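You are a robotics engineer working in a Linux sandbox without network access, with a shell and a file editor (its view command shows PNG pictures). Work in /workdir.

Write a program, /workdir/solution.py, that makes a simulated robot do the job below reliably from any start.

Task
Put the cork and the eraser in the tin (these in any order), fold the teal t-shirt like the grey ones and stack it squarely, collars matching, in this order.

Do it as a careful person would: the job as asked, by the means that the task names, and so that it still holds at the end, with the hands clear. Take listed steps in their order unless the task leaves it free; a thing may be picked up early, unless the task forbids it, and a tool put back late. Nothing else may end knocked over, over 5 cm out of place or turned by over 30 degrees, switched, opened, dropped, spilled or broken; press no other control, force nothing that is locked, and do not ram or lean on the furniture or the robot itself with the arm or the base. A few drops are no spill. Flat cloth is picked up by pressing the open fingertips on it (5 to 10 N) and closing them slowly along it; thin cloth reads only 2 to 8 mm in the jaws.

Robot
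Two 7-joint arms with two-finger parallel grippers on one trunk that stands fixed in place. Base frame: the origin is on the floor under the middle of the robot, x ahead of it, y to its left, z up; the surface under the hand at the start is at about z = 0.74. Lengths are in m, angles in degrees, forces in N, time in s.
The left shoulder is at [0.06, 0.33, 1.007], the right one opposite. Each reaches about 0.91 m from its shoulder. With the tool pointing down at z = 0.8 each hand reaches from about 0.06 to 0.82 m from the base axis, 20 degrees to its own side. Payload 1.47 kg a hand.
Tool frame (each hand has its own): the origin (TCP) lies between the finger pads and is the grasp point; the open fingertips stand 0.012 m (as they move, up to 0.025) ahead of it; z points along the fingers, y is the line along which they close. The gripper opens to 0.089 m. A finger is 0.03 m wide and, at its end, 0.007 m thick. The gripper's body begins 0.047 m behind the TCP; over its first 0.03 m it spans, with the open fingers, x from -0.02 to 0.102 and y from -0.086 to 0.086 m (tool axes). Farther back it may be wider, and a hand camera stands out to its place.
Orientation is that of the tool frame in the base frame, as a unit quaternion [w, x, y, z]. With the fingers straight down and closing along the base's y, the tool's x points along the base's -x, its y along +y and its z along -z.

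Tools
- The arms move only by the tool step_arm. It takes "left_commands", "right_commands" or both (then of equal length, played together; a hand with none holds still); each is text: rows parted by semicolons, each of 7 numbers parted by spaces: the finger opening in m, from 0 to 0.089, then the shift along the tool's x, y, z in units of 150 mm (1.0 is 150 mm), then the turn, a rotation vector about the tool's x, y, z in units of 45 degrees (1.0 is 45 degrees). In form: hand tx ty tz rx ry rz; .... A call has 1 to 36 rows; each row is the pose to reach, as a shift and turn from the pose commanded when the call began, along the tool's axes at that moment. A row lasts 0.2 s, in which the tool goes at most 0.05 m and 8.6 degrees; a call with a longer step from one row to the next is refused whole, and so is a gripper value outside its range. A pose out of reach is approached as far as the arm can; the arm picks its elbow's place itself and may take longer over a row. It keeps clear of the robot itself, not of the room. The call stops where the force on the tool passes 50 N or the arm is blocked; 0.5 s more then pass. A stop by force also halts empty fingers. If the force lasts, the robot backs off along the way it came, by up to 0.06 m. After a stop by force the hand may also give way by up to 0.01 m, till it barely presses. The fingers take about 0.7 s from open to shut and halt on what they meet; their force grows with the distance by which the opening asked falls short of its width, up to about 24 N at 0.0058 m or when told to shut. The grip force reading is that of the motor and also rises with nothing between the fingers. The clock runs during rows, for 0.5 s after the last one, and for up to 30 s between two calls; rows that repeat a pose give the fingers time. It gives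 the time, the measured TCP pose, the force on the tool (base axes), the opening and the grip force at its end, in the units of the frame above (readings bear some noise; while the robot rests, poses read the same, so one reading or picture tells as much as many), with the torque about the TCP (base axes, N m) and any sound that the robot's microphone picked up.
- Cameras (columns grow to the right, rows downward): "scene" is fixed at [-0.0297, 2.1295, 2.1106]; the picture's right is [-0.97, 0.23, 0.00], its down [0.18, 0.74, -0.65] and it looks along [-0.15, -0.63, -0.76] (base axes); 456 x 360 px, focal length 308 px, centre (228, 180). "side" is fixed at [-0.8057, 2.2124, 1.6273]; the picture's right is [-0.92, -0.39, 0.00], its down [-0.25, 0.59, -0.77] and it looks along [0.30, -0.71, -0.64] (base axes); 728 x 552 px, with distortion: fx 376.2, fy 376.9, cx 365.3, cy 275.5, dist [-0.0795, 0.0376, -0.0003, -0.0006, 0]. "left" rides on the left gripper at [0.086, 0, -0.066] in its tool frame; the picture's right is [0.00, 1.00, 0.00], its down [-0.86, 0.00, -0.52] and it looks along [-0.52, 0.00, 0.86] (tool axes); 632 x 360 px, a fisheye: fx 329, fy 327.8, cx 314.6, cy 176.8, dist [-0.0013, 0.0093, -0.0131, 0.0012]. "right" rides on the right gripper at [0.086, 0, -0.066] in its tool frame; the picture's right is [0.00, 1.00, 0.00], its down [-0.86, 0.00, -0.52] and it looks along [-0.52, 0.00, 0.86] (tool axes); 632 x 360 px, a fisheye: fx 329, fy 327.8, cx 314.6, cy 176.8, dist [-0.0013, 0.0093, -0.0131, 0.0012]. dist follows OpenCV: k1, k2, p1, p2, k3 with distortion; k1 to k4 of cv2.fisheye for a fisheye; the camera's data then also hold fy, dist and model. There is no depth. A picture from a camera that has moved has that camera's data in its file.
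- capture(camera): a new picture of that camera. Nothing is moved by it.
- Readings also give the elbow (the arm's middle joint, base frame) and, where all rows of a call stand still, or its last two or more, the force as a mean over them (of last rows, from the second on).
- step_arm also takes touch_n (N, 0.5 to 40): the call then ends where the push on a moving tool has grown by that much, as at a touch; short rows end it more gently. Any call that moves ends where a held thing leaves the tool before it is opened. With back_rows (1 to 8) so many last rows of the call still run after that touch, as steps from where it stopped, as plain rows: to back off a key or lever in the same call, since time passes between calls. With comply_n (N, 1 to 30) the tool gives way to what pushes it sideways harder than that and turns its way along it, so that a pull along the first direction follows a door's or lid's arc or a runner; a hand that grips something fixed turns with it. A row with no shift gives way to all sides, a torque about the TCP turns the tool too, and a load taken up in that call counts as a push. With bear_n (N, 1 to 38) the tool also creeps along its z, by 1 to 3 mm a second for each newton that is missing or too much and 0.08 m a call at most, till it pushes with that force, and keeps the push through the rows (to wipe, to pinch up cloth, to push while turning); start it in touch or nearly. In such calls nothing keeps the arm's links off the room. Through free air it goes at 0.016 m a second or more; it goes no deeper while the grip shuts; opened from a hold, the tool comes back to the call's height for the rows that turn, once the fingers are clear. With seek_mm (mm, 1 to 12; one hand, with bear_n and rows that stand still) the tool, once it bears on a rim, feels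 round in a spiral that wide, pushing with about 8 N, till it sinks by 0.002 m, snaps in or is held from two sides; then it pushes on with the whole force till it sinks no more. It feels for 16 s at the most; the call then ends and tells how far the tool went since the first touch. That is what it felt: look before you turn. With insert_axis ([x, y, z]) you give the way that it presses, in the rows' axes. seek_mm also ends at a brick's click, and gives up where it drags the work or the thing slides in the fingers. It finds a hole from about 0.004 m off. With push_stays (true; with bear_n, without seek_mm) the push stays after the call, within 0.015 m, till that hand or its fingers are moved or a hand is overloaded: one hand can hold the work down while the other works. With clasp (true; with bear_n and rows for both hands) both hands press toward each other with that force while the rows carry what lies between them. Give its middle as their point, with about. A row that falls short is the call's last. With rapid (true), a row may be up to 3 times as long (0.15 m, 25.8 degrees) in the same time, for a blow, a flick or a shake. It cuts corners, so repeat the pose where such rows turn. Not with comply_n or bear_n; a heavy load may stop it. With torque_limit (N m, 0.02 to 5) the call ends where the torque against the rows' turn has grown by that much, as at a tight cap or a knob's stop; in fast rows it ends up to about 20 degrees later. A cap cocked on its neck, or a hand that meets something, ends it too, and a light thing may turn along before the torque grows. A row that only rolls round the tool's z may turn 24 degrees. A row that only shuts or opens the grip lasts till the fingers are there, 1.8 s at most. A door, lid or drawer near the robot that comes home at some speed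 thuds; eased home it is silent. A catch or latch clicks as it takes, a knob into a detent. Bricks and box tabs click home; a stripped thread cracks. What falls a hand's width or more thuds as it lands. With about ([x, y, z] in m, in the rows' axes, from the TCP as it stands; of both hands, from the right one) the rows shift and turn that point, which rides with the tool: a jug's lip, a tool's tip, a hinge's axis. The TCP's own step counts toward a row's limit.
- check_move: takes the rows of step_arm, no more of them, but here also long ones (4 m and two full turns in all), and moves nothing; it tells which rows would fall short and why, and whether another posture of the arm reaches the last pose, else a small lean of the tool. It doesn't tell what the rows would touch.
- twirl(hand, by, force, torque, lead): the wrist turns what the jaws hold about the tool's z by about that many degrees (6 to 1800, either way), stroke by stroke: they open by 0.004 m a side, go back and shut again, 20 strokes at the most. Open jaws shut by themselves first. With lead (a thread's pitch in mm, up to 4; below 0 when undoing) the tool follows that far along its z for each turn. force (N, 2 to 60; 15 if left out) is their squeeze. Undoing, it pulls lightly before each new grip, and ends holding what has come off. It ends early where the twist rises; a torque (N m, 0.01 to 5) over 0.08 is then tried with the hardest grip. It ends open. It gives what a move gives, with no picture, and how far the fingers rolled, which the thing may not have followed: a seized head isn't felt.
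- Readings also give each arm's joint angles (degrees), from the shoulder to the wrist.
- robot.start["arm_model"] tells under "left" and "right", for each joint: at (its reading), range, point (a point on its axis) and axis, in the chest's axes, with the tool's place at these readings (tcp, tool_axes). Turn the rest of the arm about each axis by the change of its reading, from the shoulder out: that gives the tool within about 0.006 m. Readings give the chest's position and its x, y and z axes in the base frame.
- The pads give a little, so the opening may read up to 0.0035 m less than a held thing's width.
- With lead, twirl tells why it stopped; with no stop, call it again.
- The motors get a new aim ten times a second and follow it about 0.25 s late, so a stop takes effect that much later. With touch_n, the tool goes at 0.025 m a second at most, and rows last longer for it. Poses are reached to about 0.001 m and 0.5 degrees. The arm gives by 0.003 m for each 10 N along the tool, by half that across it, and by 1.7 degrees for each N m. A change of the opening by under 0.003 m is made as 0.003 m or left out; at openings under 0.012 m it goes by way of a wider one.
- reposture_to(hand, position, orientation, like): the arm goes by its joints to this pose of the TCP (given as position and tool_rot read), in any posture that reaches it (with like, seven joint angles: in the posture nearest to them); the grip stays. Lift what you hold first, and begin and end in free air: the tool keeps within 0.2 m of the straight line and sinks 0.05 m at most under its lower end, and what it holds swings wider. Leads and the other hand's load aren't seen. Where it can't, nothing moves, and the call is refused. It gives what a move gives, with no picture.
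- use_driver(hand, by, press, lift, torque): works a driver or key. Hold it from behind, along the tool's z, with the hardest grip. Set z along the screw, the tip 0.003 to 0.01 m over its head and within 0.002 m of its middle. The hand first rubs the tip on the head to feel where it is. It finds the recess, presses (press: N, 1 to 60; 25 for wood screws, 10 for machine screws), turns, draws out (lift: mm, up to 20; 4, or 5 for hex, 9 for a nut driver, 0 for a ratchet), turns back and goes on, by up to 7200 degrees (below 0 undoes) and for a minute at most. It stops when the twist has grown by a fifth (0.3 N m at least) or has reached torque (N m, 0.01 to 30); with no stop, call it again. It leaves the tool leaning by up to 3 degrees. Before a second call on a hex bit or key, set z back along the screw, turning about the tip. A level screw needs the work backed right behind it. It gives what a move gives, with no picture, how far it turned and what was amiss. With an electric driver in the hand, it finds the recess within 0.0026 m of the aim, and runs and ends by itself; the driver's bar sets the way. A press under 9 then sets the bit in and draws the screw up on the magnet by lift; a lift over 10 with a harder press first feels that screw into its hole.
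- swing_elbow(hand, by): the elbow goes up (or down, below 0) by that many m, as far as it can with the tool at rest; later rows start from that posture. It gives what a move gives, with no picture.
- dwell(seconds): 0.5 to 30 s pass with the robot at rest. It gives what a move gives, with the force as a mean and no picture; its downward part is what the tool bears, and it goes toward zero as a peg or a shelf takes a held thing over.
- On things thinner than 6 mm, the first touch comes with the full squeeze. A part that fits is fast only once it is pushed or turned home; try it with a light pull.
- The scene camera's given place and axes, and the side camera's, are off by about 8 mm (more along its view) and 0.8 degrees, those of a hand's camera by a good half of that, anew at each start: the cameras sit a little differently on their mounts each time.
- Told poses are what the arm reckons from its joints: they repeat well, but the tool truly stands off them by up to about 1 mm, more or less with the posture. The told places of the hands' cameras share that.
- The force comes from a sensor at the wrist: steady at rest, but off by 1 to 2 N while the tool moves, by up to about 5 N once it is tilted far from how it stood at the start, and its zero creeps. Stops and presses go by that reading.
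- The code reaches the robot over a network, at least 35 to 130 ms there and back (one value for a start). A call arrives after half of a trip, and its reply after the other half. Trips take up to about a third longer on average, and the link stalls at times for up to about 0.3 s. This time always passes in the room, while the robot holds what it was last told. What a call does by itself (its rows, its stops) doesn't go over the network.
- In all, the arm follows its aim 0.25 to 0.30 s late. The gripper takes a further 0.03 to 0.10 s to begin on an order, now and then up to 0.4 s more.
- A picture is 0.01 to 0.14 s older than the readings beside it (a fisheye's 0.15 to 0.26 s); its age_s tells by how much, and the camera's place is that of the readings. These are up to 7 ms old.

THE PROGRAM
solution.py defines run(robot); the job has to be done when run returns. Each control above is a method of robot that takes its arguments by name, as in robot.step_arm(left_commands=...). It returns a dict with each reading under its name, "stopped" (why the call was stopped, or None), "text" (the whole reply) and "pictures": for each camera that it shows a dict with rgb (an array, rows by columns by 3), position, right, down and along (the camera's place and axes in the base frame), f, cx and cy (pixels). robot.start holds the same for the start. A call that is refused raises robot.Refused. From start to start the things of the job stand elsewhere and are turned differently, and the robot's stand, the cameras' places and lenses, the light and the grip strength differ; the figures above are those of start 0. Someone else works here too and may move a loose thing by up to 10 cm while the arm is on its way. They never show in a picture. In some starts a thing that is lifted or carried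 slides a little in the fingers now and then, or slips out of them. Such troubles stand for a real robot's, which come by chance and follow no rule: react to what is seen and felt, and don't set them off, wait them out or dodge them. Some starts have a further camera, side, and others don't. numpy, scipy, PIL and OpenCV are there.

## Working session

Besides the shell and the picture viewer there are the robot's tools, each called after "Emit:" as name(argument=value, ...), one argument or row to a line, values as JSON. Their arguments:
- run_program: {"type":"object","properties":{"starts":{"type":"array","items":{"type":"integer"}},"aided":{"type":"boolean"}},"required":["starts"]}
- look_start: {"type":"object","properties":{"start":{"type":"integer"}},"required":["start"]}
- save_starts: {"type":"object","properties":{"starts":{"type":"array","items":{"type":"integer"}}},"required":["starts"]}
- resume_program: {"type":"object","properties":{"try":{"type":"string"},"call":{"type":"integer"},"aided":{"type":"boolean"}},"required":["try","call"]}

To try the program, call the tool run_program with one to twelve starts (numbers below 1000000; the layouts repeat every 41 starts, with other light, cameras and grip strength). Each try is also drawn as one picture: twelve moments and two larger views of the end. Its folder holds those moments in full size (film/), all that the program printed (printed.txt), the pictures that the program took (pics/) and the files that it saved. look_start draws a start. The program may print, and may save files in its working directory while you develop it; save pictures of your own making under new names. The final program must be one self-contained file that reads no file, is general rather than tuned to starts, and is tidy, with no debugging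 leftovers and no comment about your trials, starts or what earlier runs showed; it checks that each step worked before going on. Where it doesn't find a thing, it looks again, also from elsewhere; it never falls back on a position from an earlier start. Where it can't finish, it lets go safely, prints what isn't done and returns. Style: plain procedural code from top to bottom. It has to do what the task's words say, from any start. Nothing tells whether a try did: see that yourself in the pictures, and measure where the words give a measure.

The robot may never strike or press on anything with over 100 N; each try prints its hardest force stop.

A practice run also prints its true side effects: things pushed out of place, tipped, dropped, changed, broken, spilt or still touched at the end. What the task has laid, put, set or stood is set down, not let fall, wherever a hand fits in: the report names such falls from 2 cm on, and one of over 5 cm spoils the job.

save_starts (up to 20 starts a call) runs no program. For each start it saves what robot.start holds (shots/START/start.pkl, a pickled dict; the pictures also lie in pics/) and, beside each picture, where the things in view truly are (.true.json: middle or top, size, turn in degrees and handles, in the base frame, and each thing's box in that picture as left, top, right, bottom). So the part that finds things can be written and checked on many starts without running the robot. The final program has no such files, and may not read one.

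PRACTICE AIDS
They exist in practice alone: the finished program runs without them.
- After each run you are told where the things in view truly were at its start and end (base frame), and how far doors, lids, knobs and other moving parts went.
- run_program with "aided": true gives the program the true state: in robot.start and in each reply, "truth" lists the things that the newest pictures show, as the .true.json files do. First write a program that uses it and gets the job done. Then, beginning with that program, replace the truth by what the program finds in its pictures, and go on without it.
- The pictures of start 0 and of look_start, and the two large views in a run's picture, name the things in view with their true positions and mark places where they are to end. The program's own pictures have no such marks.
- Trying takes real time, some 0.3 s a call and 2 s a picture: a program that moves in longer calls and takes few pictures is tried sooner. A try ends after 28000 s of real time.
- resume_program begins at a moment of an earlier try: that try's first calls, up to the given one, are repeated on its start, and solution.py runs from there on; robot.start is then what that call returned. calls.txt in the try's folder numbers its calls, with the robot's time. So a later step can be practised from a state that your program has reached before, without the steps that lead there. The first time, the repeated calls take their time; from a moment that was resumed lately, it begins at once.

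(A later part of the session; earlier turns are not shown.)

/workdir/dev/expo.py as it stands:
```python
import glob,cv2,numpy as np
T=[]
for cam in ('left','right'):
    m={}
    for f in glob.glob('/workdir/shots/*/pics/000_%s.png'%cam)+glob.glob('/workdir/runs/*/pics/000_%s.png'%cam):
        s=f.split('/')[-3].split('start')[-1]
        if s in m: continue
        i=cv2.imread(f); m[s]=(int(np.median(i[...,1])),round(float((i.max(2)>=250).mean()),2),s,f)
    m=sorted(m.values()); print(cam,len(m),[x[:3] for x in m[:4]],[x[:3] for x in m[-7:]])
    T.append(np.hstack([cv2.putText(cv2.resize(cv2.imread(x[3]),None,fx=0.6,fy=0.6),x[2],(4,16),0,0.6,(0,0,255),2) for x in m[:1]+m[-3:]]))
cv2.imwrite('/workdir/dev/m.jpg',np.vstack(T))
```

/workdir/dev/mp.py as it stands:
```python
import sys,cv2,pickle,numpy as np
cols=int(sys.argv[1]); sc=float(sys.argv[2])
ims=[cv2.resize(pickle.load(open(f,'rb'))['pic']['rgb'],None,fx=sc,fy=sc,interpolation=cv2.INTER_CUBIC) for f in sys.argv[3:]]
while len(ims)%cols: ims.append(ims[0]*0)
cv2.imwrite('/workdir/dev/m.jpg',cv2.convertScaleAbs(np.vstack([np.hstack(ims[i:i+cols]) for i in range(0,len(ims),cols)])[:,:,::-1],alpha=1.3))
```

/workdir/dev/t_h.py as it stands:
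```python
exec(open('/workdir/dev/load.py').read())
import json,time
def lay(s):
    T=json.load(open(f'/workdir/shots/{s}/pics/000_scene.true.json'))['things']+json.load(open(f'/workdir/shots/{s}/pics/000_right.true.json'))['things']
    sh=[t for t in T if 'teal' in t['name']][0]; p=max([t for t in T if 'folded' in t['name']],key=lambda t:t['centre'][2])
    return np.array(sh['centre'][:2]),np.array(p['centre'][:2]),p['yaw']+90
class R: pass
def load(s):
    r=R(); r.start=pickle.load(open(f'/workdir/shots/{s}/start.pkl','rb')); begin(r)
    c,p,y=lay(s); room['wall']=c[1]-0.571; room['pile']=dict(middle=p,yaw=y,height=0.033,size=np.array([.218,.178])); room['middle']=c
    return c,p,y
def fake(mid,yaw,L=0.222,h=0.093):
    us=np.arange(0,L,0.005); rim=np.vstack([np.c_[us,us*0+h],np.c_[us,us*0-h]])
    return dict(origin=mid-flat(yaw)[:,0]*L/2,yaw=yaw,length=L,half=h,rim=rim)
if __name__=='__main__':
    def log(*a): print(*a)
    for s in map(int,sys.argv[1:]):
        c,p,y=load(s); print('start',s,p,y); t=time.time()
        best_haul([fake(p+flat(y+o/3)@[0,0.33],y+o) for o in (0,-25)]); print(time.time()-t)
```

View /workdir/dev/m2.jpg

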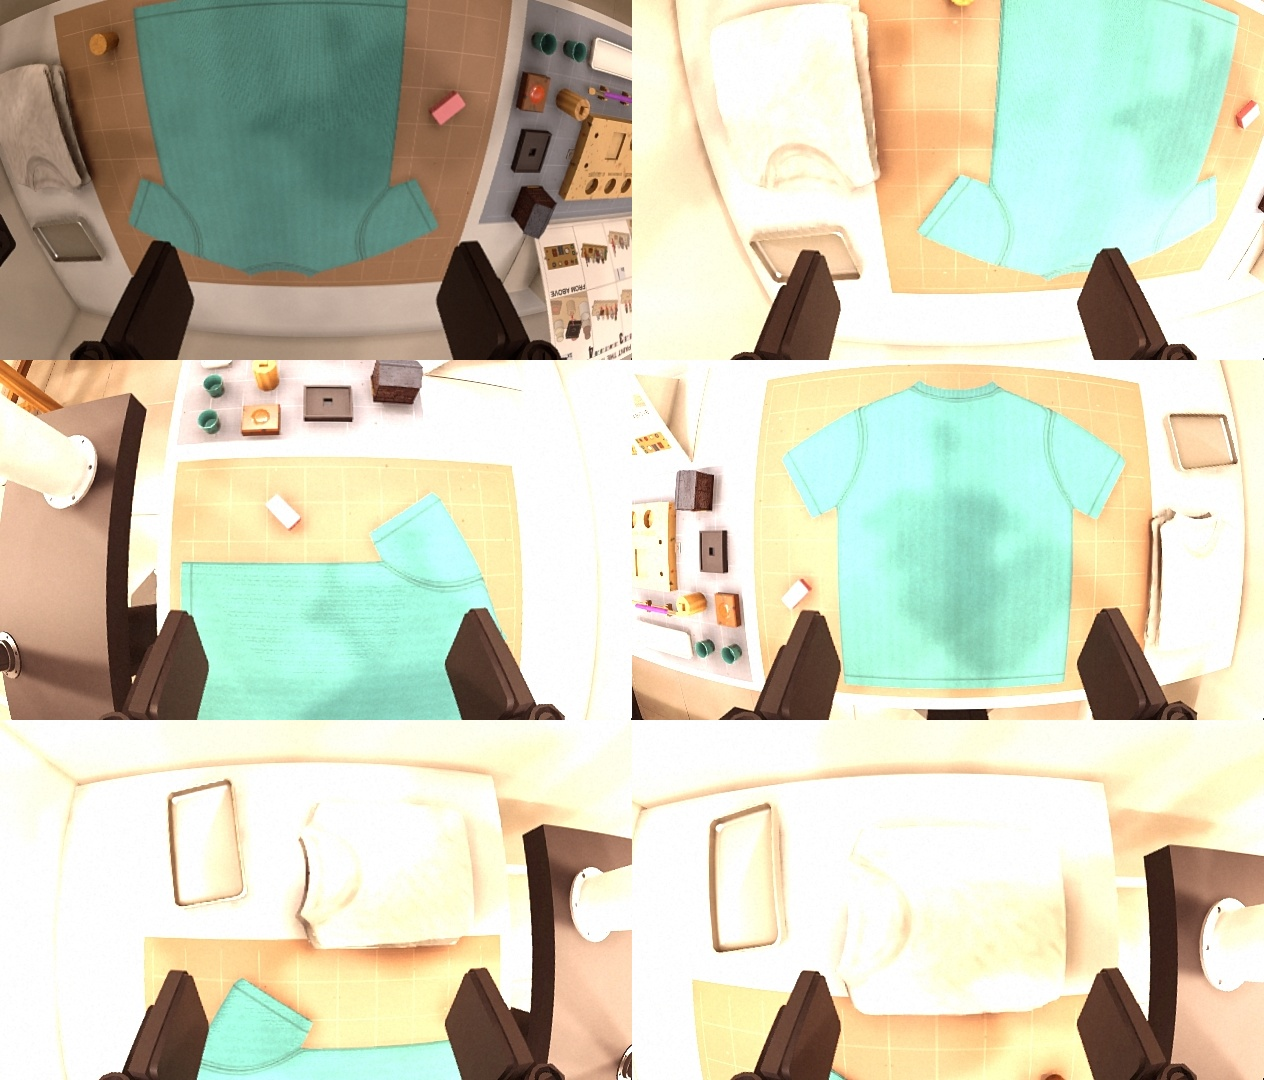

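```bash
cd /workdir; cat dev/rep.py; python3 dev/rep.py 058; python3 dev/rep.py 063; cat src/dev_head.py; grep -n '#DEV\|#FINAL' src/[a-e]_*.py
```

```text
import sys,glob,re,os,subprocess
runs=sorted(glob.glob('/workdir/runs/*')); tag=sys.argv[1] if len(sys.argv)>1 else os.path.basename(runs[-1])[:3]
pics=[]
for r in sorted(glob.glob('/workdir/runs/%s_*'%tag),key=lambda r:int(r.split('start')[-1])):
    L=open(r+'/log.txt').read().split('\n'); c=lambda k:sum(k in l for l in L)
    cl=[re.search(r'yaw (\S+) len (\S+) half (\S+)',l).groups() for l in L if re.match(r' *\S+ (cloth|stacked) ',l)]
    off=[l.split('OFF')[1] for l in L if ' OFF ' in l]
    tops=[eval(l[l.index('{'):])['top_z'] for l in L if '   truth {' in l]
    print(os.path.basename(r),'hover',c(' hover '),'grips',c('gripped'),'pinches',c(' pinched '),'slides',c(' slid '),'| w',' '.join('%.0f'%(2000*float(x[2])) for x in cl),'| len',cl[-1][1] if cl else '','OFF',re.sub(r'(\.\d)\d{6,}',r'\1',off[-1]) if off else '','top',tops[-1:] )
    for l in L:
        if '!!' in l or 'refused' in l or 'not pressed' in l or (' swing ' in l and ' 0.00 low' not in l) or ('play ended' in l and 'changed by as much' not in l) or (' plan ' in l and not re.search(r"\] 0\.[01]\d gap",l)): print('    ',re.sub(' +',' ',l)[:170])
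    v=sorted(glob.glob(r+'/v*.pkl')); pics+=v[-2:]
subprocess.run(['python3','/workdir/dev/mp.py','4','0.7']+pics)
058_start161955 hover 2 grips 2 pinches 5 slides 2 | w 332 254 254 179 178 178 176 186 | len 0.2206 OFF  [ 0.0026 -0.0015] -4.4 top []
      107.1 swing left 0.04 low 0.121 0.121 0.121 wall 0.455 stray 0.198 2
      145.3 swing left 0.24 low 0.121 0.104 0.104 wall 0.365 stray 0.237 2
      263.5 swing left 0.17 low 0.121 0.102 0.102 wall 0.395 stray 0.225 2
      292.9 swing left 0.67 low 0.121 0.121 0.121 wall 0.284 stray 0.324 2
058_start192675 hover 2 grips 2 pinches 5 slides 1 | w 332 251 252 183 184 184 189 | len 0.2222 OFF  [ 0.0017 -0.0044] -0.4 top []
      112.3 swing left 0.10 low 0.121 0.121 0.121 wall 0.384 stray 0.209 2
      151.6 swing left 0.28 low 0.121 0.104 0.104 wall 0.364 stray 0.246 2
      249.8 swing left 0.22 low 0.121 0.102 0.102 wall 0.383 stray 0.233 2
      280.6 swing left 0.74 low 0.121 0.121 0.121 wall 0.262 stray 0.338 2
058_start275090 hover 2 grips 2 pinches 5 slides 2 | w 330 252 253 180 181 181 181 188 | len 0.2192 OFF  [-0.0008 -0.0024] 0.3 top []
      103.5 swing left 0.05 low 0.121 0.121 0.121 wall 0.454 stray 0.200 2
      144.0 swing left 0.23 low 0.121 0.104 0.104 wall 0.367 stray 0.236 2
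      265.7 swing left 0.20 low 0.121 0.102 0.102 wall 0.372 stray 0.230 2
      296.9 swing left 0.70 low 0.121 0.121 0.121 wall 0.265 stray 0.329 2
058_start333717 hover 2 grips 2 pinches 5 slides 1 | w 331 254 254 184 181 179 186 | len 0.2226 OFF  [ 0.0025 -0.0003] 0.3 top []
      25.5 swing right 1.11 low 0.122 0.063 0.111 wall 0.040 stray 0.085 2
      145.1 swing left 0.18 low 0.122 0.103 0.104 wall 0.364 stray 0.226 2
      247.1 swing left 0.11 low 0.122 0.102 0.102 wall 0.388 stray 0.211 2
      276.5 swing left 0.71 low 0.122 0.122 0.122 wall 0.258 stray 0.331 2
      281.6 swing right 0.09 low 0.122 0.122 0.122 wall 0.018 stray 0.012 2
058_start457569 hover 2 grips 2 pinches 5 slides 2 | w 332 259 258 178 178 176 177 184 | len 0.2211 OFF  [ 0.0036 -0.0044] -5.1 top []
      107.9 swing left 0.02 low 0.122 0.122 0.122 wall 0.385 stray 0.194 2
      147.1 swing left 0.13 low 0.122 0.104 0.104 wall 0.363 stray 0.216 2
      270.9 swing left 0.09 low 0.122 0.102 0.102 wall 0.378 stray 0.208 2
      303.2 swing left 0.57 low 0.122 0.122 0.122 wall 0.257 stray 0.304 2
058_start466170 hover 2 grips 2 pinches 5 slides 2 | w 331 255 254 179 179 178 176 186 | len 0.2263 OFF  [0.0037 0.0015] -2.0 top []
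      110.3 swing left 0.05 low 0.121 0.121 0.121 wall 0.453 stray 0.200 2
      151.6 swing left 0.23 low 0.121 0.104 0.104 wall 0.363 stray 0.237 2
      273.0 swing left 0.20 low 0.121 0.102 0.102 wall 0.383 stray 0.230 2
      305.9 swing left 0.74 low 0.121 0.121 0.121 wall 0.258 stray 0.337 2
058_start604671 hover 2 grips 2 pinches 5 slides 2 | w 331 255 254 179 179 179 176 191 | len 0.2138 OFF  [0.0028 0.0026] -0.7 top []
      105.2 swing left 0.05 low 0.121 0.121 0.121 wall 0.455 stray 0.201 2
      144.9 swing left 0.24 low 0.121 0.104 0.104 wall 0.363 stray 0.238 2
      166.4 swing left 1.73 low 0.121 0.059 0.121 wall 0.552 stray 0.204 2
      267.8 swing left 0.20 low 0.121 0.102 0.102 wall 0.379 stray 0.229 2
      298.4 swing left 0.70 low 0.121 0.121 0.121 wall 0.256 stray 0.329 2
058_start622484 hover 2 grips 2 pinches 5 slides 2 | w 332 256 256 185 184 183 180 188 | len 0.2251 OFF  [-0.0012  0.0017] 2.3 top []
      103.3 swing left 0.04 low 0.121 0.121 0.121 wall 0.452 stray 0.198 2
      140.0 swing left 0.24 low 0.121 0.104 0.104 wall 0.361 stray 0.239 2
      261.8 swing left 0.19 low 0.121 0.102 0.102 wall 0.394 stray 0.229 2
      293.6 swing left 0.78 low 0.121 0.121 0.121 wall 0.252 stray 0.346 2
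058_start748543 hover 2 grips 2 pinches 5 slides 1 | w 333 258 258 179 176 171 181 | len 0.2245 OFF  [0.0023 0.0002] -1.4 top []
      104.3 swing left 0.09 low 0.121 0.121 0.121 wall 0.386 stray 0.208 2
      144.2 swing left 0.28 low 0.121 0.104 0.104 wall 0.363 stray 0.246 2
      179.5 swing left 0.02 low 0.121 0.083 0.104 wall 0.638 stray 0.118 2
      251.3 swing left 0.23 low 0.121 0.102 0.102 wall 0.377 stray 0.236 2
      284.5 swing left 0.76 low 0.121 0.121 0.121 wall 0.265 stray 0.342 2
058_start753195 hover 2 grips 2 pinches 5 slides 2 | w 330 251 253 180 180 178 176 183 | len 0.2163 OFF  [ 0.0048 -0.0024] -2.0 top []
      103.9 swing left 0.05 low 0.122 0.122 0.122 wall 0.453 stray 0.200 2
      141.1 swing left 0.25 low 0.122 0.104 0.104 wall 0.359 stray 0.239 2
      162.1 swing left 1.73 low 0.122 0.059 0.122 wall 0.549 stray 0.204 2
      264.4 swing left 0.18 low 0.122 0.102 0.102 wall 0.380 stray 0.227 2
      294.5 swing left 0.64 low 0.122 0.122 0.122 wall 0.279 stray 0.318 2
058_start835092 hover 2 grips 2 pinches 5 slides 1 | w 331 250 253 179 176 173 185 | len 0.2195 OFF  [0.0029 0.0013] 0.1 top []
      24.0 swing right 0.23 low 0.122 0.111 0.111 wall 0.014 stray 0.070 2
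      24.0 swing right 0.24 low 0.122 0.122 0.122 wall 0.014 stray 0.017 1
      145.6 swing left 0.18 low 0.122 0.103 0.104 wall 0.362 stray 0.226 2
      248.6 swing left 0.10 low 0.122 0.102 0.102 wall 0.384 stray 0.211 2
      278.2 swing left 0.61 low 0.122 0.122 0.122 wall 0.279 stray 0.312 2
      283.3 swing right 0.17 low 0.122 0.122 0.122 wall 0.016 stray 0.013 2
058_start959888 hover 2 grips 2 pinches 5 slides 1 | w 332 258 258 179 176 174 184 | len 0.2256 OFF  [-0.001  -0.0004] -1.9 top []
      26.5 swing right 0.41 low 0.121 0.111 0.111 wall 0.010 stray 0.137 2
      26.5 swing right 0.34 low 0.121 0.121 0.121 wall 0.012 stray 0.028 1
      26.5 swing right 0.10 low 0.121 0.121 0.121 wall 0.017 stray 0.013 0
      150.7 swing left 0.18 low 0.121 0.103 0.104 wall 0.363 stray 0.226 2
      246.5 swing left 0.07 low 0.121 0.102 0.102 wall 0.399 stray 0.203 2
      277.9 swing left 0.51 low 0.121 0.121 0.121 wall 0.297 stray 0.293 2
063_start140591 hover 2 grips 2 pinches 5 slides 2 | w 332 253 253 177 178 185 185 194 | len 0.2271 OFF  [-0.0019  0.0017] 1.4 top []
      102.9 swing left 0.05 low 0.122 0.122 0.122 wall 0.456 stray 0.200 2
      140.3 swing left 0.24 low 0.122 0.104 0.104 wall 0.363 stray 0.239 2
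      255.6 swing left 0.19 low 0.122 0.102 0.102 wall 0.385 stray 0.228 2
      286.3 swing left 0.63 low 0.122 0.122 0.122 wall 0.291 stray 0.315 2
063_start260019 hover 2 grips 2 pinches 5 slides 2 | w 331 250 249 180 181 181 181 188 | len 0.2189 OFF  [ 0.0041 -0.0022] -2.3 top []
      143.6 swing left 0.13 low 0.121 0.104 0.104 wall 0.361 stray 0.216 2
      262.7 swing left 0.08 low 0.121 0.102 0.102 wall 0.381 stray 0.206 2
      295.6 swing left 0.55 low 0.121 0.121 0.121 wall 0.264 stray 0.299 2
063_start367623 hover 2 grips 2 pinches 5 slides 2 | w 332 258 260 180 181 176 174 183 | len 0.2242 OFF  [ 0.0002 -0.0003] 0.3 top []
      73.5 swing right 0.23 low 0.121 0.121 0.121 wall 0.019 stray 0.224 2
      145.0 swing left 0.11 low 0.121 0.104 0.104 wall 0.359 stray 0.211 2
      166.4 swing left 1.64 low 0.121 0.059 0.121 wall 0.560 stray 0.183 2
      269.4 swing left 0.08 low 0.121 0.102 0.102 wall 0.377 stray 0.206 2
      300.0 swing left 0.51 low 0.121 0.121 0.121 wall 0.268 stray 0.291 2
063_start414149 hover 0 grips 0 pinches 0 slides 0 | w  | len  OFF  top []
      43.9 !! Traceback (most recent call last):
063_start454268 hover 2 grips 2 pinches 5 slides 2 | w 331 250 251 180 180 179 177 183 | len 0.2165 OFF  [ 0.0028 -0.0024] 0.2 top []
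      106.2 swing left 0.06 low 0.122 0.122 0.122 wall 0.453 stray 0.202 2
      145.3 swing left 0.24 low 0.122 0.104 0.104 wall 0.365 stray 0.237 2
      166.2 swing left 1.69 low 0.122 0.059 0.122 wall 0.552 stray 0.203 2
      267.5 swing left 0.19 low 0.122 0.102 0.102 wall 0.383 stray 0.228 2
      300.7 swing left 0.69 low 0.122 0.122 0.122 wall 0.258 stray 0.328 2
063_start457971 hover 2 grips 2 pinches 5 slides 2 | w 332 255 255 183 183 199 199 207 | len 0.2147 OFF  [ 0.001  -0.0031] 1.4 top []
      151.3 swing left 0.13 low 0.121 0.104 0.104 wall 0.364 stray 0.216 2
      277.0 swing left 0.03 low 0.121 0.102 0.102 wall 0.406 stray 0.196 2
      311.9 swing left 0.44 low 0.121 0.121 0.121 wall 0.305 stray 0.278 2
063_start498493 hover 2 grips 2 pinches 5 slides 2 | w 331 256 257 178 178 178 177 178 | len 0.2189 OFF  [ 0.0027 -0.0023] -3.3 top []
      139.9 swing left 0.13 low 0.121 0.104 0.104 wall 0.361 stray 0.216 2
      265.2 swing left 0.09 low 0.121 0.102 0.102 wall 0.358 stray 0.208 2
      295.1 swing left 0.56 low 0.121 0.121 0.121 wall 0.226 stray 0.302 2
063_start634547 hover 2 grips 2 pinches 5 slides 1 | w 331 331 255 255 180 180 177 187 | len 0.2143 OFF  [ 0.0018 -0.003 ] -0.1 top []
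      153.4 swing left 0.17 low 0.122 0.103 0.104 wall 0.364 stray 0.224 2
      253.2 swing left 0.12 low 0.122 0.102 0.102 wall 0.376 stray 0.214 2
      285.0 swing left 0.66 low 0.122 0.122 0.122 wall 0.266 stray 0.322 2
      290.8 swing right 0.08 low 0.122 0.122 0.122 wall 0.018 stray 0.012 2
063_start646220 hover 2 grips 2 pinches 5 slides 1 | w 332 254 253 182 184 181 189 | len 0.2192 OFF  [ 0.0024 -0.0006] -1.8 top []
      2.9 swing right 0.22 low 0.121 0.121 0.121 wall 0.008 stray 0.079 2
      6.2 swing right 0.03 low 0.121 0.121 0.121 wall 0.019 stray 0.020 1
      106.4 swing left 0.13 low 0.121 0.121 0.121 wall 0.456 stray 0.216 2
      116.0 swing right 0.02 low 0.121 0.121 0.121 wall 0.103 stray 0.194 2
      147.2 swing left 0.39 low 0.121 0.104 0.104 wall 0.366 stray 0.268 2
      169.6 swing left 0.08 low 0.121 0.121 0.121 wall 0.550 stray 0.206 2
      253.8 swing left 0.33 low 0.121 0.102 0.102 wall 0.380 stray 0.256 2
      284.6 swing left 0.87 low 0.121 0.121 0.121 wall 0.273 stray 0.364 2
063_start671344 hover 2 grips 2 pinches 5 slides 2 | w 331 251 253 177 177 174 171 183 | len 0.2220 OFF  [ 0.0038 -0.0002] 0.4 top []
      144.5 swing left 0.14 low 0.121 0.104 0.104 wall 0.363 stray 0.217 2
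      262.2 swing left 0.05 low 0.121 0.102 0.102 wall 0.408 stray 0.200 2
      291.2 swing left 0.48 low 0.121 0.121 0.121 wall 0.301 stray 0.287 2
063_start853529 hover 2 grips 2 pinches 5 slides 2 | w 332 253 254 183 183 187 185 193 | len 0.2207 OFF  [ 0.0015 -0.0037] -1.9 top []
      107.2 swing left 0.03 low 0.122 0.122 0.122 wall 0.386 stray 0.196 2
      146.9 swing left 0.13 low 0.122 0.104 0.104 wall 0.363 stray 0.217 2
      267.7 swing left 0.02 low 0.122 0.102 0.102 wall 0.410 stray 0.195 2
      298.4 swing left 0.40 low 0.122 0.122 0.122 wall 0.318 stray 0.269 2
063_start894086 hover 2 grips 2 pinches 5 slides 2 | w 331 249 252 177 176 180 176 190 | len 0.2211 OFF  [ 0.0019 -0.0007] 0.1 top []
      100.9 swing left 0.06 low 0.121 0.121 0.121 wall 0.453 stray 0.202 2
      139.7 swing left 0.24 low 0.121 0.104 0.104 wall 0.362 stray 0.239 2
      160.6 swing left 1.72 low 0.121 0.059 0.121 wall 0.552 stray 0.203 2
      193.7 refused left [-72. -26. 12. 123. 5. 83. -62.] [ 13. 52. 8. 58. 2. 71. 108.]
      263.5 swing left 0.19 low 0.121 0.102 0.102 wall 0.384 stray 0.228 2
      293.2 swing left 0.69 low 0.121 0.121 0.121 wall 0.263 stray 0.327 2
import pickle as _pk, numpy as _np
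_np.set_printoptions(precision=4, suppress=True, linewidth=220, legacy="1.25")
_LOG = open("log.txt", "w", buffering=1); _D = {"t": 0.0, "n": 0}
def log(*a): print("%6.1f" % _D["t"], *a, file=_LOG)
def dev_note(reply):
    _D["t"] = reply["time_s"]; _D["last"] = reply
    for line in reply["text"].split("\n"):
        if any(k in line for k in ("leant", "sound", "heard", "out of reach", "keeps clear", "short by")): log("!!", line[:160])
def dev_save(picture, fix):
    _D["n"] += 1
    _pk.dump(dict(pic=picture, fix=fix), open("v%02d.pkl" % _D["n"], "wb")); log("picture v%02d" % _D["n"])
    for t in _D.get("truth") or []:
        if "teal" in t["name"]: log("   truth", {k: t.get(k) for k in ("centre", "top_z", "corners")})
        if "folded" in t["name"] and t["centre"][2] > 0.76: log("   truth grey", t["centre"], t["yaw"])
def status(tag):
    r = _D["last"]
    log(tag, *["| %s tip=%s F=%s w=%.4f" % (h[0], _np.round(tips_of(h) - [0, 0, TABLE], 4), _np.round(r[h + "_force"], 1), arm[h]["width"]) for h in HANDS])
def checkpoint(name):
    _pk.dump((arm, {k: v for k, v in room.items() if k != "tin view"}), open("state_%s.pkl" % name, "wb")); log("== checkpoint", name)
def restore(robot, run, name):
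    a, r = _pk.load(open("/workdir/runs/%s/state_%s.pkl" % (run, name), "rb")); arm.update(a); room.update(r); note(robot.start)
def describe(tag, c):
    log(tag, c["origin"], "yaw %.1f len %.4f half %.4f" % (c["yaw"], c["length"], c["half"]))
    us = _np.arange(0.02, c["length"] - 0.02, 0.04)
    log("   left ", _np.round([side_of(c, 1, u, 0.01) * 1000 for u in us]), "right", _np.round([side_of(c, -1, u, 0.01) * 1000 for u in us]))
    log("   end  ", _np.round([end_of(c, v, 0.005) * 1000 for v in _np.arange(-0.08, 0.081, 0.02)]))
def dev_before(rows):
    _D["rows"] = (rows, {h: arm[h]["joints"].copy() for h in rows})
def dev_after():
    rows, before = _D["rows"]
    with open("joints.pkl", "ab") as f: _pk.dump((_D["t"], rows, before, {h: arm[h]["joints"].copy() for h in rows}), f)
    for h in rows:
        q = before[h][None]; k = int(_np.argmin([_np.linalg.norm(r[0] - arm[h]["place"]) + 1e-6 * (len(rows[h]) - i) for i, r in enumerate(rows[h])]))
        for r in rows[h][:k + 1]: q = solve(h, q, r, 3)[0]
        real = arm[h]["joints"][None]
        d = _np.linalg.norm(forward(h, q)[2][0, 3] - forward(h, real)[2][0, 3])
        if d > 0.03 or wall_gap(h, real)[0] < 0.025: log("   elbow", h, "off %.3f wall %.3f" % (d, wall_gap(h, real)[0]), _np.round(before[h]), _np.round(q[0]), _np.round(real[0]))
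src/a_motion.py:166:    room["swing"] = "low %.3f %.3f %.3f wall %.3f stray %.3f" % (low[0], low.min(), low[-1], wall.min(), stray)  #DEV
src/a_motion.py:232:                room["why"] = "gap %.3f wall %.3f faults %.2f %.2f" % (arm_gap(left_body, right_body), wall_gap("right", right[2]).min(), left[0], right[0])  #DEV
src/a_motion.py:246:    dev_note(reply)  #DEV
src/a_motion.py:270:        log("!! rows would meet the wall")  #DEV
src/a_motion.py:275:        dev_before({hand: [rows[hand][i] for i in part] for hand in rows})  #DEV
src/a_motion.py:277:        dev_after()  #DEV
src/a_motion.py:283:            log("play ended: short %.4f" % short, (reply["stopped"] or "")[:150])  #DEV
src/a_motion.py:305:    log("swing", hand, "%.2f" % swing_fault(hand, now, joints), room["swing"], splits)  #DEV
src/a_motion.py:310:            log("   posture", hand, np.round(joints), np.round(arm[hand]["joints"])) if np.abs(joints - arm[hand]["joints"]).max() > 8 else None  #DEV
src/a_motion.py:313:            log("refused", hand, np.round(arm[hand]["joints"]), np.round(joints))  #DEV
src/a_motion.py:350:        log("plan", list(ways), "%.2f" % plan(ways)[0], room.get("why"))  #DEV
src/b_vision.py:49:    picture = robot.capture(camera=hand)["pictures"][hand]  #FINAL
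src/b_vision.py:50:    reply = robot.capture(camera=hand); picture = reply["pictures"][hand]; _D["truth"] = reply.get("truth")  #DEV
src/b_vision.py:51:    dev_save(picture, arm[hand]["fix"])  #DEV
src/b_vision.py:137:    log("calibrated", x[:3] * 1000, np.degrees(x[3:6]), ends is not None)  #DEV
src/b_vision.py:326:    log("still there?", len(seen), np.percentile(gaps, [50, 75, 90]) if len(seen) else None)  #DEV
src/c_tin.py:31:    log("survey", room["middle"], room["wall"], room["pile"], room["tin"])  #DEV
src/c_tin.py:57:            log("tin", room["tin"])  #DEV
src/c_tin.py:118:                    log("grip", len(rated), hand, grip["cost"])  #DEV
src/c_tin.py:122:    log("!! grip", np.round([r[0] for r in rated], 1))  #DEV
src/c_tin.py:131:    log("set down at %.4f" % (tips_of(hand)[2] - TABLE - height))  #DEV
src/c_tin.py:148:        log("hover", name, xy, thing, "opening", grip["opening"])  #DEV
src/c_tin.py:160:    log("low", thing)  #DEV
src/c_tin.py:166:    log("gripped %.4f" % arm[hand]["width"])  #DEV
src/c_tin.py:172:        log("!! new posture for carrying")  #DEV
src/c_tin.py:207:        log("after carry", name, near, thing)  #DEV
src/d_fold.py:37:            status("pressed")  #DEV
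src/d_fold.py:39:    status("not pressed")  #DEV
src/d_fold.py:52:    status("pinched")  #DEV
src/d_fold.py:80:        log("!! follow", done, last, held)  #DEV
src/d_fold.py:143:        status("tugged")  #DEV
src/d_fold.py:149:    status("over")  #DEV
src/d_fold.py:172:    status("slid")  #DEV
src/d_stack.py:13:            describe("cloth", cloth)  #DEV
src/d_stack.py:103:    room["strip"] = shirt; checkpoint("strip")  #DEV
src/d_stack.py:163:            log("haul", roll, stroke, splays, round(fault, 2))  #DEV
src/d_stack.py:178:        status("stroked")  #DEV
src/d_stack.py:193:            status("hauled %d" % len(rows["left"]))  #DEV
src/d_stack.py:206:            describe("stacked", bundle); log("OFF", (middle_of(bundle) - pile["middle"]) @ flat(pile["yaw"]), bundle["yaw"] - pile["yaw"])  #DEV
src/d_stack.py:216:    log("pile", room["pile"])  #DEV
src/d_stack.py:219:        room["bundle"] = bundle; checkpoint("staged")  #DEV
src/d_stack.py:225:    checkpoint("drawn")  #DEV
src/e_run.py:29:        checkpoint("survey")  #DEV
src/e_run.py:34:        checkpoint("tin")  #DEV
src/e_run.py:37:        room["bundle"] = bundle; checkpoint("bundle")  #DEV
src/e_run.py:40:        look(robot, room["pile"]["middle"], -270, 0.22, 45)  #DEV
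src/e_run.py:43:        import traceback; log("!! " + traceback.format_exc())  #DEV
```

```bash
cd /workdir; cat dev/sim.py; cat dev/rect.py; cat runs/063_start414149/log.txt | head -40
```

```text
# offline kinematic dry run of the whole program with ideal vision
exec(open('/workdir/dev/t_h.py').read().split("if __name__")[0])
import glob,copy
OUT=[]; VERB=False
def log(*a):
    if VERB: print(*a)
    if a[0]=='!! grip' or (a[0]=='grip' and (a[2]=='left' or a[1]>15)): flag(*[str(x)[:40] for x in a],'x')
def status(*a): pass
def checkpoint(*a): pass
def dev_note(*a): pass
def flag(*a): OUT.append(W['stage']+': '+' '.join(str(x) for x in a))
W={}
def setj(h,q):
    p,t=forward(h,q[None])[:2]; arm[h].update(joints=q.copy(),place=p[0],axes=t[0])
def judge(paths,what):
    P={h:paths.get(h,arm[h]['joints'][None]) for h in HANDS}
    g=arm_gap(balls('left',P['left']),balls('right',P['right']))
    if g<0.015: flag(what,'armgap %.3f'%g)
    for h,p in paths.items():
        w=wall_gap(h,p).min(); lim=np.array(arm[h]['model']['range']); lee=np.minimum(p-lim[:,0],lim[:,1]-p)
        if w<0.03: flag(what,h,'wall %.3f'%w)
        if lee.min()<4: flag(what,h,'limit J%d %.0f'%(lee.min(0).argmin()+1,lee.min()))
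        if p[:,3].max()>J4MAX: flag(what,h,'J4 %.0f'%p[:,3].max())
J4MAX=171
def play(robot,rows,**o):
    paths={}
    for h in rows:
        q=arm[h]['joints'][None]; path=[]; worst=0
        for r in rows[h]:
            q,m=solve(h,q,r,4); path.append(q[0]); worst=max(worst,m[0])
        paths[h]=np.array(path)
        if worst>0.003: flag('rows',h,'miss %.3f'%worst)
    judge(paths,'rows')
    for h in rows:
        g=rows[h][-1][2]; setj(h,paths[h][-1]); arm[h]['place']=rows[h][-1][0].copy(); arm[h]['axes']=rows[h][-1][1]
        arm[h].update(asked=g,width=max(g,0.025 if W['stage'] in ('cork','eraser') else 0.003),force=np.array([0,0,6.]))
    return True
class Robot:
    class Refused(Exception): pass
    def reposture_to(self,hand,position,orientation,like):
        q=np.array(like); path=np.linspace(arm[hand]['joints'],q,14); p=forward(hand,path)[0]
        a,b=p[0],p[-1]; f=np.clip((p-a)@(b-a)/max((b-a)@(b-a),1e-9),0,1); dev=np.linalg.norm(p-a-f[:,None]*(b-a),axis=1).max()
        W['swings']+=1
        if dev>0.2: W['refused']+=1; raise self.Refused()
        f=swing_fault(hand,arm[hand]['joints'],q)
        if f>0.05: flag('swing',hand,room['swing'])
        other=HANDS[hand=='left']; g=arm_gap(balls(hand,path),balls(other,arm[other]['joints'][None]))
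        if g<0.0: flag('swing',hand,'armgap %.3f'%g)
        setj(hand,q); return {}
def snap(robot,hand): return None
def still_there(*a): return True
def truth(s):
    T=[]
    for f in glob.glob(f'/workdir/shots/{s}/pics/*.true.json'): T+=json.load(open(f))['things']
    return {n:[t for t in T if t['name'].startswith(n)][0] for n in ('cork','eraser','tin')}
def spot(views,name,near=None): return copy.deepcopy(W[name])
def find_tin(*a): return dict(W['tin'])
def find_pile(*a): return dict(W['pile'])
_sd=set_down
def set_down(robot,hand,xy,height):
    axes=arm[hand]['axes']; move(robot,{hand:[pose(above(xy,height),axes,0)]}); move(robot,{hand:[here(hand,0.03*UP,0.04)]}); W[W['stage']]['middle']=np.array(xy); return True
# canonical cloth from a real run
a0,r0=pickle.load(open('/workdir/runs/043_start4102/state_strip.pkl','rb')); C0=np.array([0.521,0.02])
_log=log
CAN=[cloth_in([V('043_start4102',13)],0.0025,0),cloth_in([V('043_start4102',16)],0.004,0,0.5,(-1,)),cloth_in([V('043_start4102',18)],0.004,0,0.5,(-1,1)),r0['strip']]
CAN.append(pickle.load(open('/workdir/runs/043_start4102/state_bundle.pkl','rb'))[1]['bundle'])
def cloth_now():
    return dict(W['cloth'])
def measure(robot,xy,lens,*shape):
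    look(robot,xy-[0.015,0],-180,min(lens,0.48)); return cloth_now()
def put(i): W['i']=i; W['cloth']=dict(CAN[i],origin=CAN[i]['origin']-C0+W['c']); W['stage']=['side1','sleeve','side2','collar','stack'][i]
_lo=lay_over
def lay_over(*a): _lo(*a); put(W['i']+1)
_sl=slide
def slide(robot,stops,height):
    _sl(robot,stops,height); c=W['cloth']; turn=stops[-1][1]
    W['cloth']=dict(c,origin=stops[-1][0]+flat(turn)@(c['origin']-stops[0][0]),yaw=c['yaw']+turn)
def lies_squarely(robot):
    look(robot,room['pile']['middle'],-270,0.4,4); return True
def dry(s,rng=None,upto='all'):
    OUT.clear(); robot=Robot(); c,p,y=load(s); T=truth(s); W.update(c=c,swings=0,refused=0,stage='survey',pile=dict(room['pile'],yaw=y+1.3))
    for n in T: W[n]=dict(middle=np.array(T[n].get('centre',T[n].get('top'))[:2]),yaw=T[n]['yaw'],rank=2)
    if rng is not None:
        for n in ('cork','eraser'):
            a=rng.uniform(0,6.3); W[n]['middle']=np.maximum(W[n]['middle']+rng.uniform(0.04,0.1)*np.array([np.cos(a),np.sin(a)]),[c[0]-0.23,p[1]+0.13]); W[n]['yaw']=rng.uniform(0,180)
    room['tin']=W['tin']; room.pop('tin view',None); room['wall']=c[1]-0.571
    try:
        rest(robot,"left")
        look(robot, np.array([0.47, 0.22]), -90, 0.42, 8), look(robot, np.array([0.51, 0.03]), -180, 0.45); look(robot, c + [0.02, -0.37], -270, 0.42, 8); locate_pile(robot,room['pile']['middle'],room['pile']['size'])
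        if upto=='search':
            W['stage']='search'; W['none']=None
            try: search(robot,'none',W['cork']['middle'])
            except Stuck as e: assert 'sight' in str(e),e
            return
        for n,o in (('cork','eraser'),('eraser','cork')): W['stage']=n; stow(robot,n,o,[],locate_tin(robot) if n=='cork' else None)
        if upto=='tin': return
        put(0); room['shirt']=cloth_now(); b=fold(robot); stack(robot,b); W['stage']='end'; let_go(robot)
    except Stuck as e: flag('STUCK',e)
if __name__=='__main__':
    upto=sys.argv[1]; seed=int(sys.argv[2]); VERB=len(sys.argv)==4
    for s in (map(int,sys.argv[3:]) if len(sys.argv)>3 else range(41)):
        dry(s,np.random.default_rng(seed*100+s) if seed else None,upto)
        o=list(dict.fromkeys(re.sub(r' -?[\d.]+$','',x) for x in OUT)) if (re:=__import__('re')) else 0
        worst=[[x for x in OUT if x.startswith(k)] for k in o]
        if OUT or W['refused']: print(s,'refused',W['refused'],'of',W['swings'],'|','; '.join(min(w,key=lambda x:(-1 if 'J4' in x or 'miss' in x else 1)*float(x.split()[-1]) if x[-1].isdigit() else 0) for w in worst)[:330],flush=True)
# rectified views: after collar fold, staged, final
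exec(open('/workdir/dev/t_h.py').read().split("if __name__")[0])
import glob
def log(*a): pass
tiles=[]
runs=[r for a in sys.argv[2:] for r in sorted(glob.glob('/workdir/runs/%s*'%a)) if glob.glob(r+'/state_drawn.pkl')]
for path in runs:
    run=path.split('/')[-1]; L=open(path+'/log.txt').read().split('\n')
    def before(tag):
        i=max(k for k,l in enumerate(L) if tag in l); return [int(l.split('v')[-1]) for l in L[:i] if ' picture v' in l][-1]
    S=lambda n:pickle.load(open(path+'/state_%s.pkl'%n,'rb'))[1]
    items=[]
    for c in sys.argv[1]:
        if c=='b': b=S('bundle')['bundle']; items.append((before('checkpoint bundle'),middle_of(b),b['yaw'],0.015))
        if c=='s': b=S('staged')['bundle']; items.append((before('checkpoint staged'),middle_of(b),b['yaw'],0.015))
        if c=='f': p=S('drawn')['pile']; items.append((before(' stacked '),p['middle'],p['yaw']-1.3,0.057))
    col=[]
    for k,mid,yaw,h in items:
        v=V(run,k); st=np.arange(-130,130)*0.001
        xy=mid+np.stack(np.meshgrid(-st,-st[10:-10],indexing='ij'),-1)@flat(yaw).T
        px=project(v,np.dstack([xy,np.full(xy.shape[:2],TABLE+h)])).astype(np.float32)
        im=np.ascontiguousarray(cv2.remap(v['rgb'],px[...,0],px[...,1],cv2.INTER_CUBIC))
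        cv2.rectangle(im,(120-94,130-114),(120+94,130+114),(255,0,0),1); col.append(im)
    cv2.putText(col[0],run.split('start')[1],(2,12),0,0.45,(255,255,0),1); tiles.append(np.vstack(col))
N=8 if len(tiles)<=8 or len(tiles)>12 else 6
while len(tiles)>N and len(tiles)%N: tiles.append(tiles[0]*0)
cv2.imwrite('/workdir/dev/m.jpg',np.vstack([np.hstack(tiles[i:i+N]) for i in range(0,len(tiles),N)])[...,::-1])
   0.0 calibrated [-0.7777  0.4855  8.6459] [ 0.0233 -0.0554 -0.1772] True
   0.0 calibrated [-4.4696 -2.2673  6.0462] [ 0.0652 -0.0972  0.0569] True
   0.0 swing left 0.00 low 0.121 0.121 0.121 wall 0.580 stray 0.122 2
   3.1 plan ['right'] 0.00 gap 0.361 wall 0.136 faults 0.00 0.00
   3.1 swing right 0.00 low 0.121 0.121 0.121 wall 0.000 stray 0.018 2
   5.6 picture v01
   5.6 plan ['right'] 0.00 gap 0.296 wall 0.137 faults 0.00 0.00
   5.6 swing right 0.00 low 0.121 0.121 0.121 wall 0.136 stray 0.022 2
   9.1 picture v02
   9.1 plan ['right'] 0.00 gap 0.442 wall 0.121 faults 0.00 0.00
   9.1 swing right 0.00 low 0.121 0.121 0.121 wall 0.121 stray 0.027 2
  11.3 picture v03
  11.3 calibrated [-5.759  -2.5055  3.7902] [-0.1379  0.4652  0.0064] False
  11.3 plan ['right'] 0.00 gap 0.437 wall 0.093 faults 0.00 0.00
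  11.3 swing right 0.00 low 0.121 0.121 0.121 wall 0.093 stray 0.004 2
  16.3 picture v04
  16.3 plan ['right'] 0.00 gap 0.455 wall 0.103 faults 0.00 0.00
  16.3 swing right 0.00 low 0.121 0.121 0.121 wall 0.091 stray 0.004 2
  17.9 picture v05
  17.9 survey [0.5112 0.0259] -0.5524115912654497 {'middle': array([ 0.4421, -0.371 ]), 'yaw': 0.4858072744941353, 'height': 0.03433514434091787, 'size': array([0.2205, 0.181 ]), 'score': 0.46399846755587604} {'middle': array([ 0.6843, -0.4206]), 'yaw': 100, 'score': 0.88529325}
  17.9 == checkpoint survey
  17.9 plan ['right'] 0.00 gap 0.469 wall 0.065 faults 0.00 0.00
  17.9 swing right 0.00 low 0.121 0.121 0.121 wall 0.065 stray 0.093 2
  24.3 picture v06
  24.3 tin {'middle': array([ 0.6818, -0.4141]), 'yaw': 100, 'score': 0.9700314}
  24.3 plan ['right'] 0.00 gap 0.318 wall 0.123 faults 0.00 0.00
  24.3 swing right 0.00 low 0.121 0.121 0.121 wall 0.062 stray 0.119 2
  29.2    posture right [ 46.  -4.  -0. 114. -21.  94. 139.] [ 37.  -5.   9. 114. -20.  93. 138.]
  29.2 picture v07
  29.2 plan ['right'] 0.00 gap 0.233 wall 0.162 faults 0.00 0.00
  29.2 swing right 0.00 low 0.121 0.121 0.121 wall 0.124 stray 0.054 2
  33.6 picture v08
  33.6 plan ['right'] 0.00 gap 0.462 wall 0.050 faults 0.00 0.00
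  33.6 swing right 0.00 low 0.121 0.121 0.121 wall 0.050 stray 0.065 2
  35.9 picture v09
  35.9 plan ['right'] 0.00 gap 0.245 wall 0.147 faults 0.00 0.00
  35.9 swing right 0.00 low 0.121 0.121 0.121 wall 0.046 stray 0.031 2
  39.4 picture v10
  39.4 plan ['right'] 0.00 gap 0.457 wall 0.080 faults 0.00 0.00
  39.4 swing right 0.00 low 0.121 0.121 0.121 wall 0.080 stray 0.033 2
```

```bash
cd /workdir; python3 dev/expo.py; cat dev/t_h.py | head -40; sed -n 40,70p src/b_vision.py; sed -n 1,60p src/c_tin.py; cat src/e_run.py
```

```text
left 198 [(71, 0.0, '700031'), (73, 0.0, '633761'), (84, 0.0, '700055'), (90, 0.0, '36')] [(154, 0.07, '5'), (155, 0.06, '845088'), (155, 0.08, '192675'), (159, 0.11, '700032'), (170, 0.13, '700022'), (178, 0.16, '700040'), (188, 0.2, '367623')]
right 198 [(90, 0.0, '4'), (91, 0.0, '700084'), (92, 0.0, '700056'), (96, 0.0, '700054')] [(148, 0.01, '700081'), (149, 0.01, '161955'), (150, 0.01, '935797'), (154, 0.0, '700089'), (155, 0.0, '6161'), (155, 0.04, '6183'), (253, 0.84, '414149')]
exec(open('/workdir/dev/load.py').read())
import json,time
def lay(s):
    T=json.load(open(f'/workdir/shots/{s}/pics/000_scene.true.json'))['things']+json.load(open(f'/workdir/shots/{s}/pics/000_right.true.json'))['things']
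    sh=[t for t in T if 'teal' in t['name']][0]; p=max([t for t in T if 'folded' in t['name']],key=lambda t:t['centre'][2])
    return np.array(sh['centre'][:2]),np.array(p['centre'][:2]),p['yaw']+90
class R: pass
def load(s):
    r=R(); r.start=pickle.load(open(f'/workdir/shots/{s}/start.pkl','rb')); begin(r)
    c,p,y=lay(s); room['wall']=c[1]-0.571; room['pile']=dict(middle=p,yaw=y,height=0.033,size=np.array([.218,.178])); room['middle']=c
    return c,p,y
def fake(mid,yaw,L=0.222,h=0.093):
    us=np.arange(0,L,0.005); rim=np.vstack([np.c_[us,us*0+h],np.c_[us,us*0-h]])
    return dict(origin=mid-flat(yaw)[:,0]*L/2,yaw=yaw,length=L,half=h,rim=rim)
if __name__=='__main__':
    def log(*a): print(*a)
    for s in map(int,sys.argv[1:]):
        c,p,y=load(s); print('start',s,p,y); t=time.time()
        best_haul([fake(p+flat(y+o/3)@[0,0.33],y+o) for o in (0,-25)]); print(time.time()-t)
    light = colours.max(2)
    dark = cv2.morphologyEx((light < 0.42 * np.median(light)).astype(np.uint8), cv2.MORPH_OPEN, np.ones((11, 11), np.uint8))
    tone = np.log(colours + 8)
    tone[cv2.dilate(dark, np.ones((9, 9), np.uint8)) > 0] = np.nan
    clear = cv2.erode(1 - dark, np.ones((15, 15), np.uint8), borderValue=0).astype(float)
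    return dict(picture, colours=colours, tone=tone, clear=clear)


def snap(robot, hand):
    picture = robot.capture(camera=hand)["pictures"][hand]  #FINAL
    reply = robot.capture(camera=hand); picture = reply["pictures"][hand]; _D["truth"] = reply.get("truth")  #DEV
    dev_save(picture, arm[hand]["fix"])  #DEV
    return mounted(developed(picture), arm[hand]["fix"])


def look(robot, xy, yaw=-180, height=0.4, slant=0):
    """A view of the place from above by the right hand's camera."""
    for slant in range(slant, 50, 8):
        axes = down(yaw, 31 + slant)
        eye = above(xy + flat(yaw)[:, 0] * height * np.tan(np.radians(slant)), height)
        ways = {"right": [(eye - axes @ CAMERA, axes, OPEN)]}
        if postures("right", ways["right"]):
            break
    rest(robot, "left")
    get_ready(robot, ways)
    if arm["right"]["asked"] < OPEN:
        move(robot, {"right": [here("right", opening=OPEN)]})
    return snap(robot, "right")


def plan_view(view, height, middle, yaw, reach, cell):

# ---------------------------------------------------------------- looking round

def survey(robot):
    """Calibrate the hands' cameras, find the pile and the wall, and give the views taken."""
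    first = {hand: developed(robot.start["pictures"][hand]) for hand in HANDS}
    place, axes = arm["right"]["place"], arm["right"]["axes"]
    arm["left"]["fix"] = calibrate([first["left"]], arm["left"]["place"], arm["left"]["axes"])
    arm["right"]["fix"] = calibrate([first["right"]], place, axes)
    centres, radii = balls("right", arm["right"]["joints"][None])
    room["wall"] = (centres[0, :, 1] - radii).min()
    rest(robot, "left")

    views = [first["right"], look(robot, np.array([0.47, 0.22]), -90, 0.42, 8), look(robot, np.array([0.51, 0.03]), -180, 0.45)]
    rim = cloth_outline(views[1:], 0)
    if len(rim) < 300:
        raise Stuck("the teal t-shirt is not in sight")
    room["middle"] = np.percentile(rim, [1, 99], axis=0).mean(0)
    views.append(look(robot, room["middle"] + [0.02, -0.37], -270, 0.42, 8))
    arm["right"]["fix"] = calibrate(views, place, axes)
    views = [mounted(view, arm["right"]["fix"]) for view in views]
    room["mat"] = mat_hue(views)

    room["shirt"] = cloth_in(views[1:], 0.0025) or measure(robot, room["middle"], 0.44, 0.0025)
    beside, size = room["middle"] + [-0.04, -0.42], np.array([0.495 * room["shirt"]["length"], 1.1 * room["shirt"]["half"]])
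    rough = find_pile(views[-1:], beside, 0.2, size)
    views += locate_pile(robot, rough["middle"], rough["size"]) if rough else locate_pile(robot, beside, size)
    room["wall"] = find_wall(views[-3:], room["pile"])
    beyond = room["middle"] + [0.15, -0.35]
    room["tin"] = find_tin(views[-1], beyond, 0.25) or find_tin(views[-3], beyond, 0.25)
    log("survey", room["middle"], room["wall"], room["pile"], room["tin"])  #DEV
    return views


def locate_pile(robot, near, size):
    """Look for the pile around near, measure it from two places above it, and give the two views."""
    for shift in ((0, 0), (0, 0), (0.12, 0.04), (-0.08, 0.04)):
        views = [look(robot, near + shift + [along, 0], -270, 0.34, 8) for along in (-0.03, 0.07)]
        pile = find_pile(views, near, 0.18, size)
        if pile:
            seen_whole = np.abs(pile["middle"] - near - shift).max() < 0.05
            near = pile["middle"]
            if seen_whole:
                room["pile"] = pile
                return views
    raise Stuck("the pile of grey shirts is not in sight")


def locate_tin(robot):
    """Find the tin from above, and give the view."""
    near = room["tin"]["middle"] if room["tin"] else room["middle"] + [0.2, -0.35]
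    looks = (((0, 0.01), -180, 0.3), ((-0.04, 0.04), -270, 0.42), ((0, 0.2), -180, 0.42), ((-0.2, 0.1), -270, 0.42))
    for shift, yaw, height in looks:
        view = look(robot, near + shift, yaw, height, 8)
        room["tin"] = find_tin(view, near + shift, 0.2)
        if room["tin"]:
            log("tin", room["tin"])  #DEV
            return view
    raise Stuck("the tin is not in sight")



# ---------------------------------------------------------------- the job

def let_go(robot):
    """Set down what the hands still hold, and take them clear."""
    for hand in HANDS:
        if holds(hand):
            move(robot, {hand: [here(hand, (TABLE + 0.005 - tips_of(hand)[2]) * UP)]}, step=0.005, touch_n=3)
            move(robot, {hand: [here(hand, opening=arm[hand]["width"] + 0.025)]}, wait=2)
    rise(robot, HANDS, 0.16)
    for hand in HANDS:
        rest(robot, hand)


def begin(robot):
    room.clear()
    room["chest"] = np.array(robot.start["chest position"], float)
    for hand in HANDS:
        arm[hand] = {"model": robot.start["arm_model"][hand], "asked": OPEN}
    note(robot.start)


def run(robot):
    begin(robot)
    to_do = ["put the cork in the tin", "put the eraser in the tin", "fold the teal t-shirt", "stack it on the grey ones"]
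    try:
        views = survey(robot)
        checkpoint("survey")  #DEV
        view = stow(robot, "cork", "eraser", views, locate_tin(robot))
        to_do.pop(0)
        stow(robot, "eraser", "cork", views, view)
        to_do.pop(0)
        checkpoint("tin")  #DEV
        bundle = fold(robot)
        to_do.pop(0)
        room["bundle"] = bundle; checkpoint("bundle")  #DEV
        stack(robot, bundle)
        to_do.pop(0)
        look(robot, room["pile"]["middle"], -270, 0.22, 45)  #DEV
    except Exception as why:
        print(f"Stopped: {why}. Not done: {'; '.join(to_do)}.")
        import traceback; log("!! " + traceback.format_exc())  #DEV
    let_go(robot)
```

```bash
cd /workdir; python3 - <<'E'
import cv2,numpy as np
a=cv2.imread('start0/pics/000_side.png'); b=cv2.imread('runs/063_start414149/pics/000_side.png')
cv2.imwrite('dev/m.jpg',np.hstack([a,cv2.resize(b,a.shape[1::-1])]))
E
cat dev/load.py; cat dev/sub.py; sed -n 135,175p src/c_tin.py
```

```text
import pickle,sys,os
os.chdir('/workdir/dev')
exec(''.join(open('/workdir/src/'+f).read() for f in ['dev_head.py','a_motion.py','b_vision.py','c_tin.py']+sorted(x for x in os.listdir('/workdir/src') if x.startswith('d_'))+['e_run.py']))
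def V(run,n):
    d=pickle.load(open('/workdir/runs/%s/v%02d.pkl'%(run,n),'rb')); return mounted(developed(d['pic']),d['fix'])
def sub(p, *pairs):
    p='/workdir/src/'+p; s=open(p).read()
    for a,b in pairs:
        assert s.count(a)==1,(p,a,s.count(a))
        s=s.replace(a,b)
    open(p,'w').write(s)
    move(robot, {hand: [here(hand, opening=arm[hand]["width"] + 0.014)]}, wait=1)
    move(robot, {hand: [here(hand, 0.03 * UP)]}, step=0.015)
    return True


def carry(robot, name, thing, goal):
    """One try at bringing the thing to goal. Gives the place to look for it afterwards."""
    for _ in range(4):
        grip, xy = best_grip(robot, name, thing, goal), thing["middle"]
        hand = grip["hand"]
        get_ready(robot, {hand: grip["way"]})
        move(robot, {hand: grip["way"][:1]}, wait=2)
        thing = spot([snap(robot, hand)], name, xy)
        log("hover", name, xy, thing, "opening", grip["opening"])  #DEV
        if thing is None:
            return xy
        if np.linalg.norm(thing["middle"] - xy) < 0.015:
            break
    else:
        return thing["middle"]

    taking, lifted = ((place + level(thing["middle"] - xy), axes, opening) for place, axes, opening in grip["way"][1:3])
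    xy, way = thing["middle"], [lifted, *grip["way"][3:]]
    move(robot, {hand: [(taking[0] + 0.04 * UP, *taking[1:])]})
    thing = spot([snap(robot, hand)], name, xy)
    log("low", thing)  #DEV
    if thing and np.linalg.norm(thing["middle"] - xy) > 0.012:
        return thing["middle"]
    if not move(robot, {hand: [taking]}, step=0.005, touch_n=4):
        return xy
    move(robot, {hand: [here(hand, opening=0)]})
    log("gripped %.4f" % arm[hand]["width"])  #DEV
    if arm[hand]["width"] < 0.012:
        move(robot, {hand: [here(hand, opening=grip["opening"])]})
        return xy

    if nears_wall(spaced({hand: way}), 0.02):
        log("!! new posture for carrying")  #DEV
        way[0] = (way[0][0] + 0.07 * UP, *way[0][1:])
        get_ready(robot, {hand: way})
    move(robot, {hand: way}, step=0.03)
```

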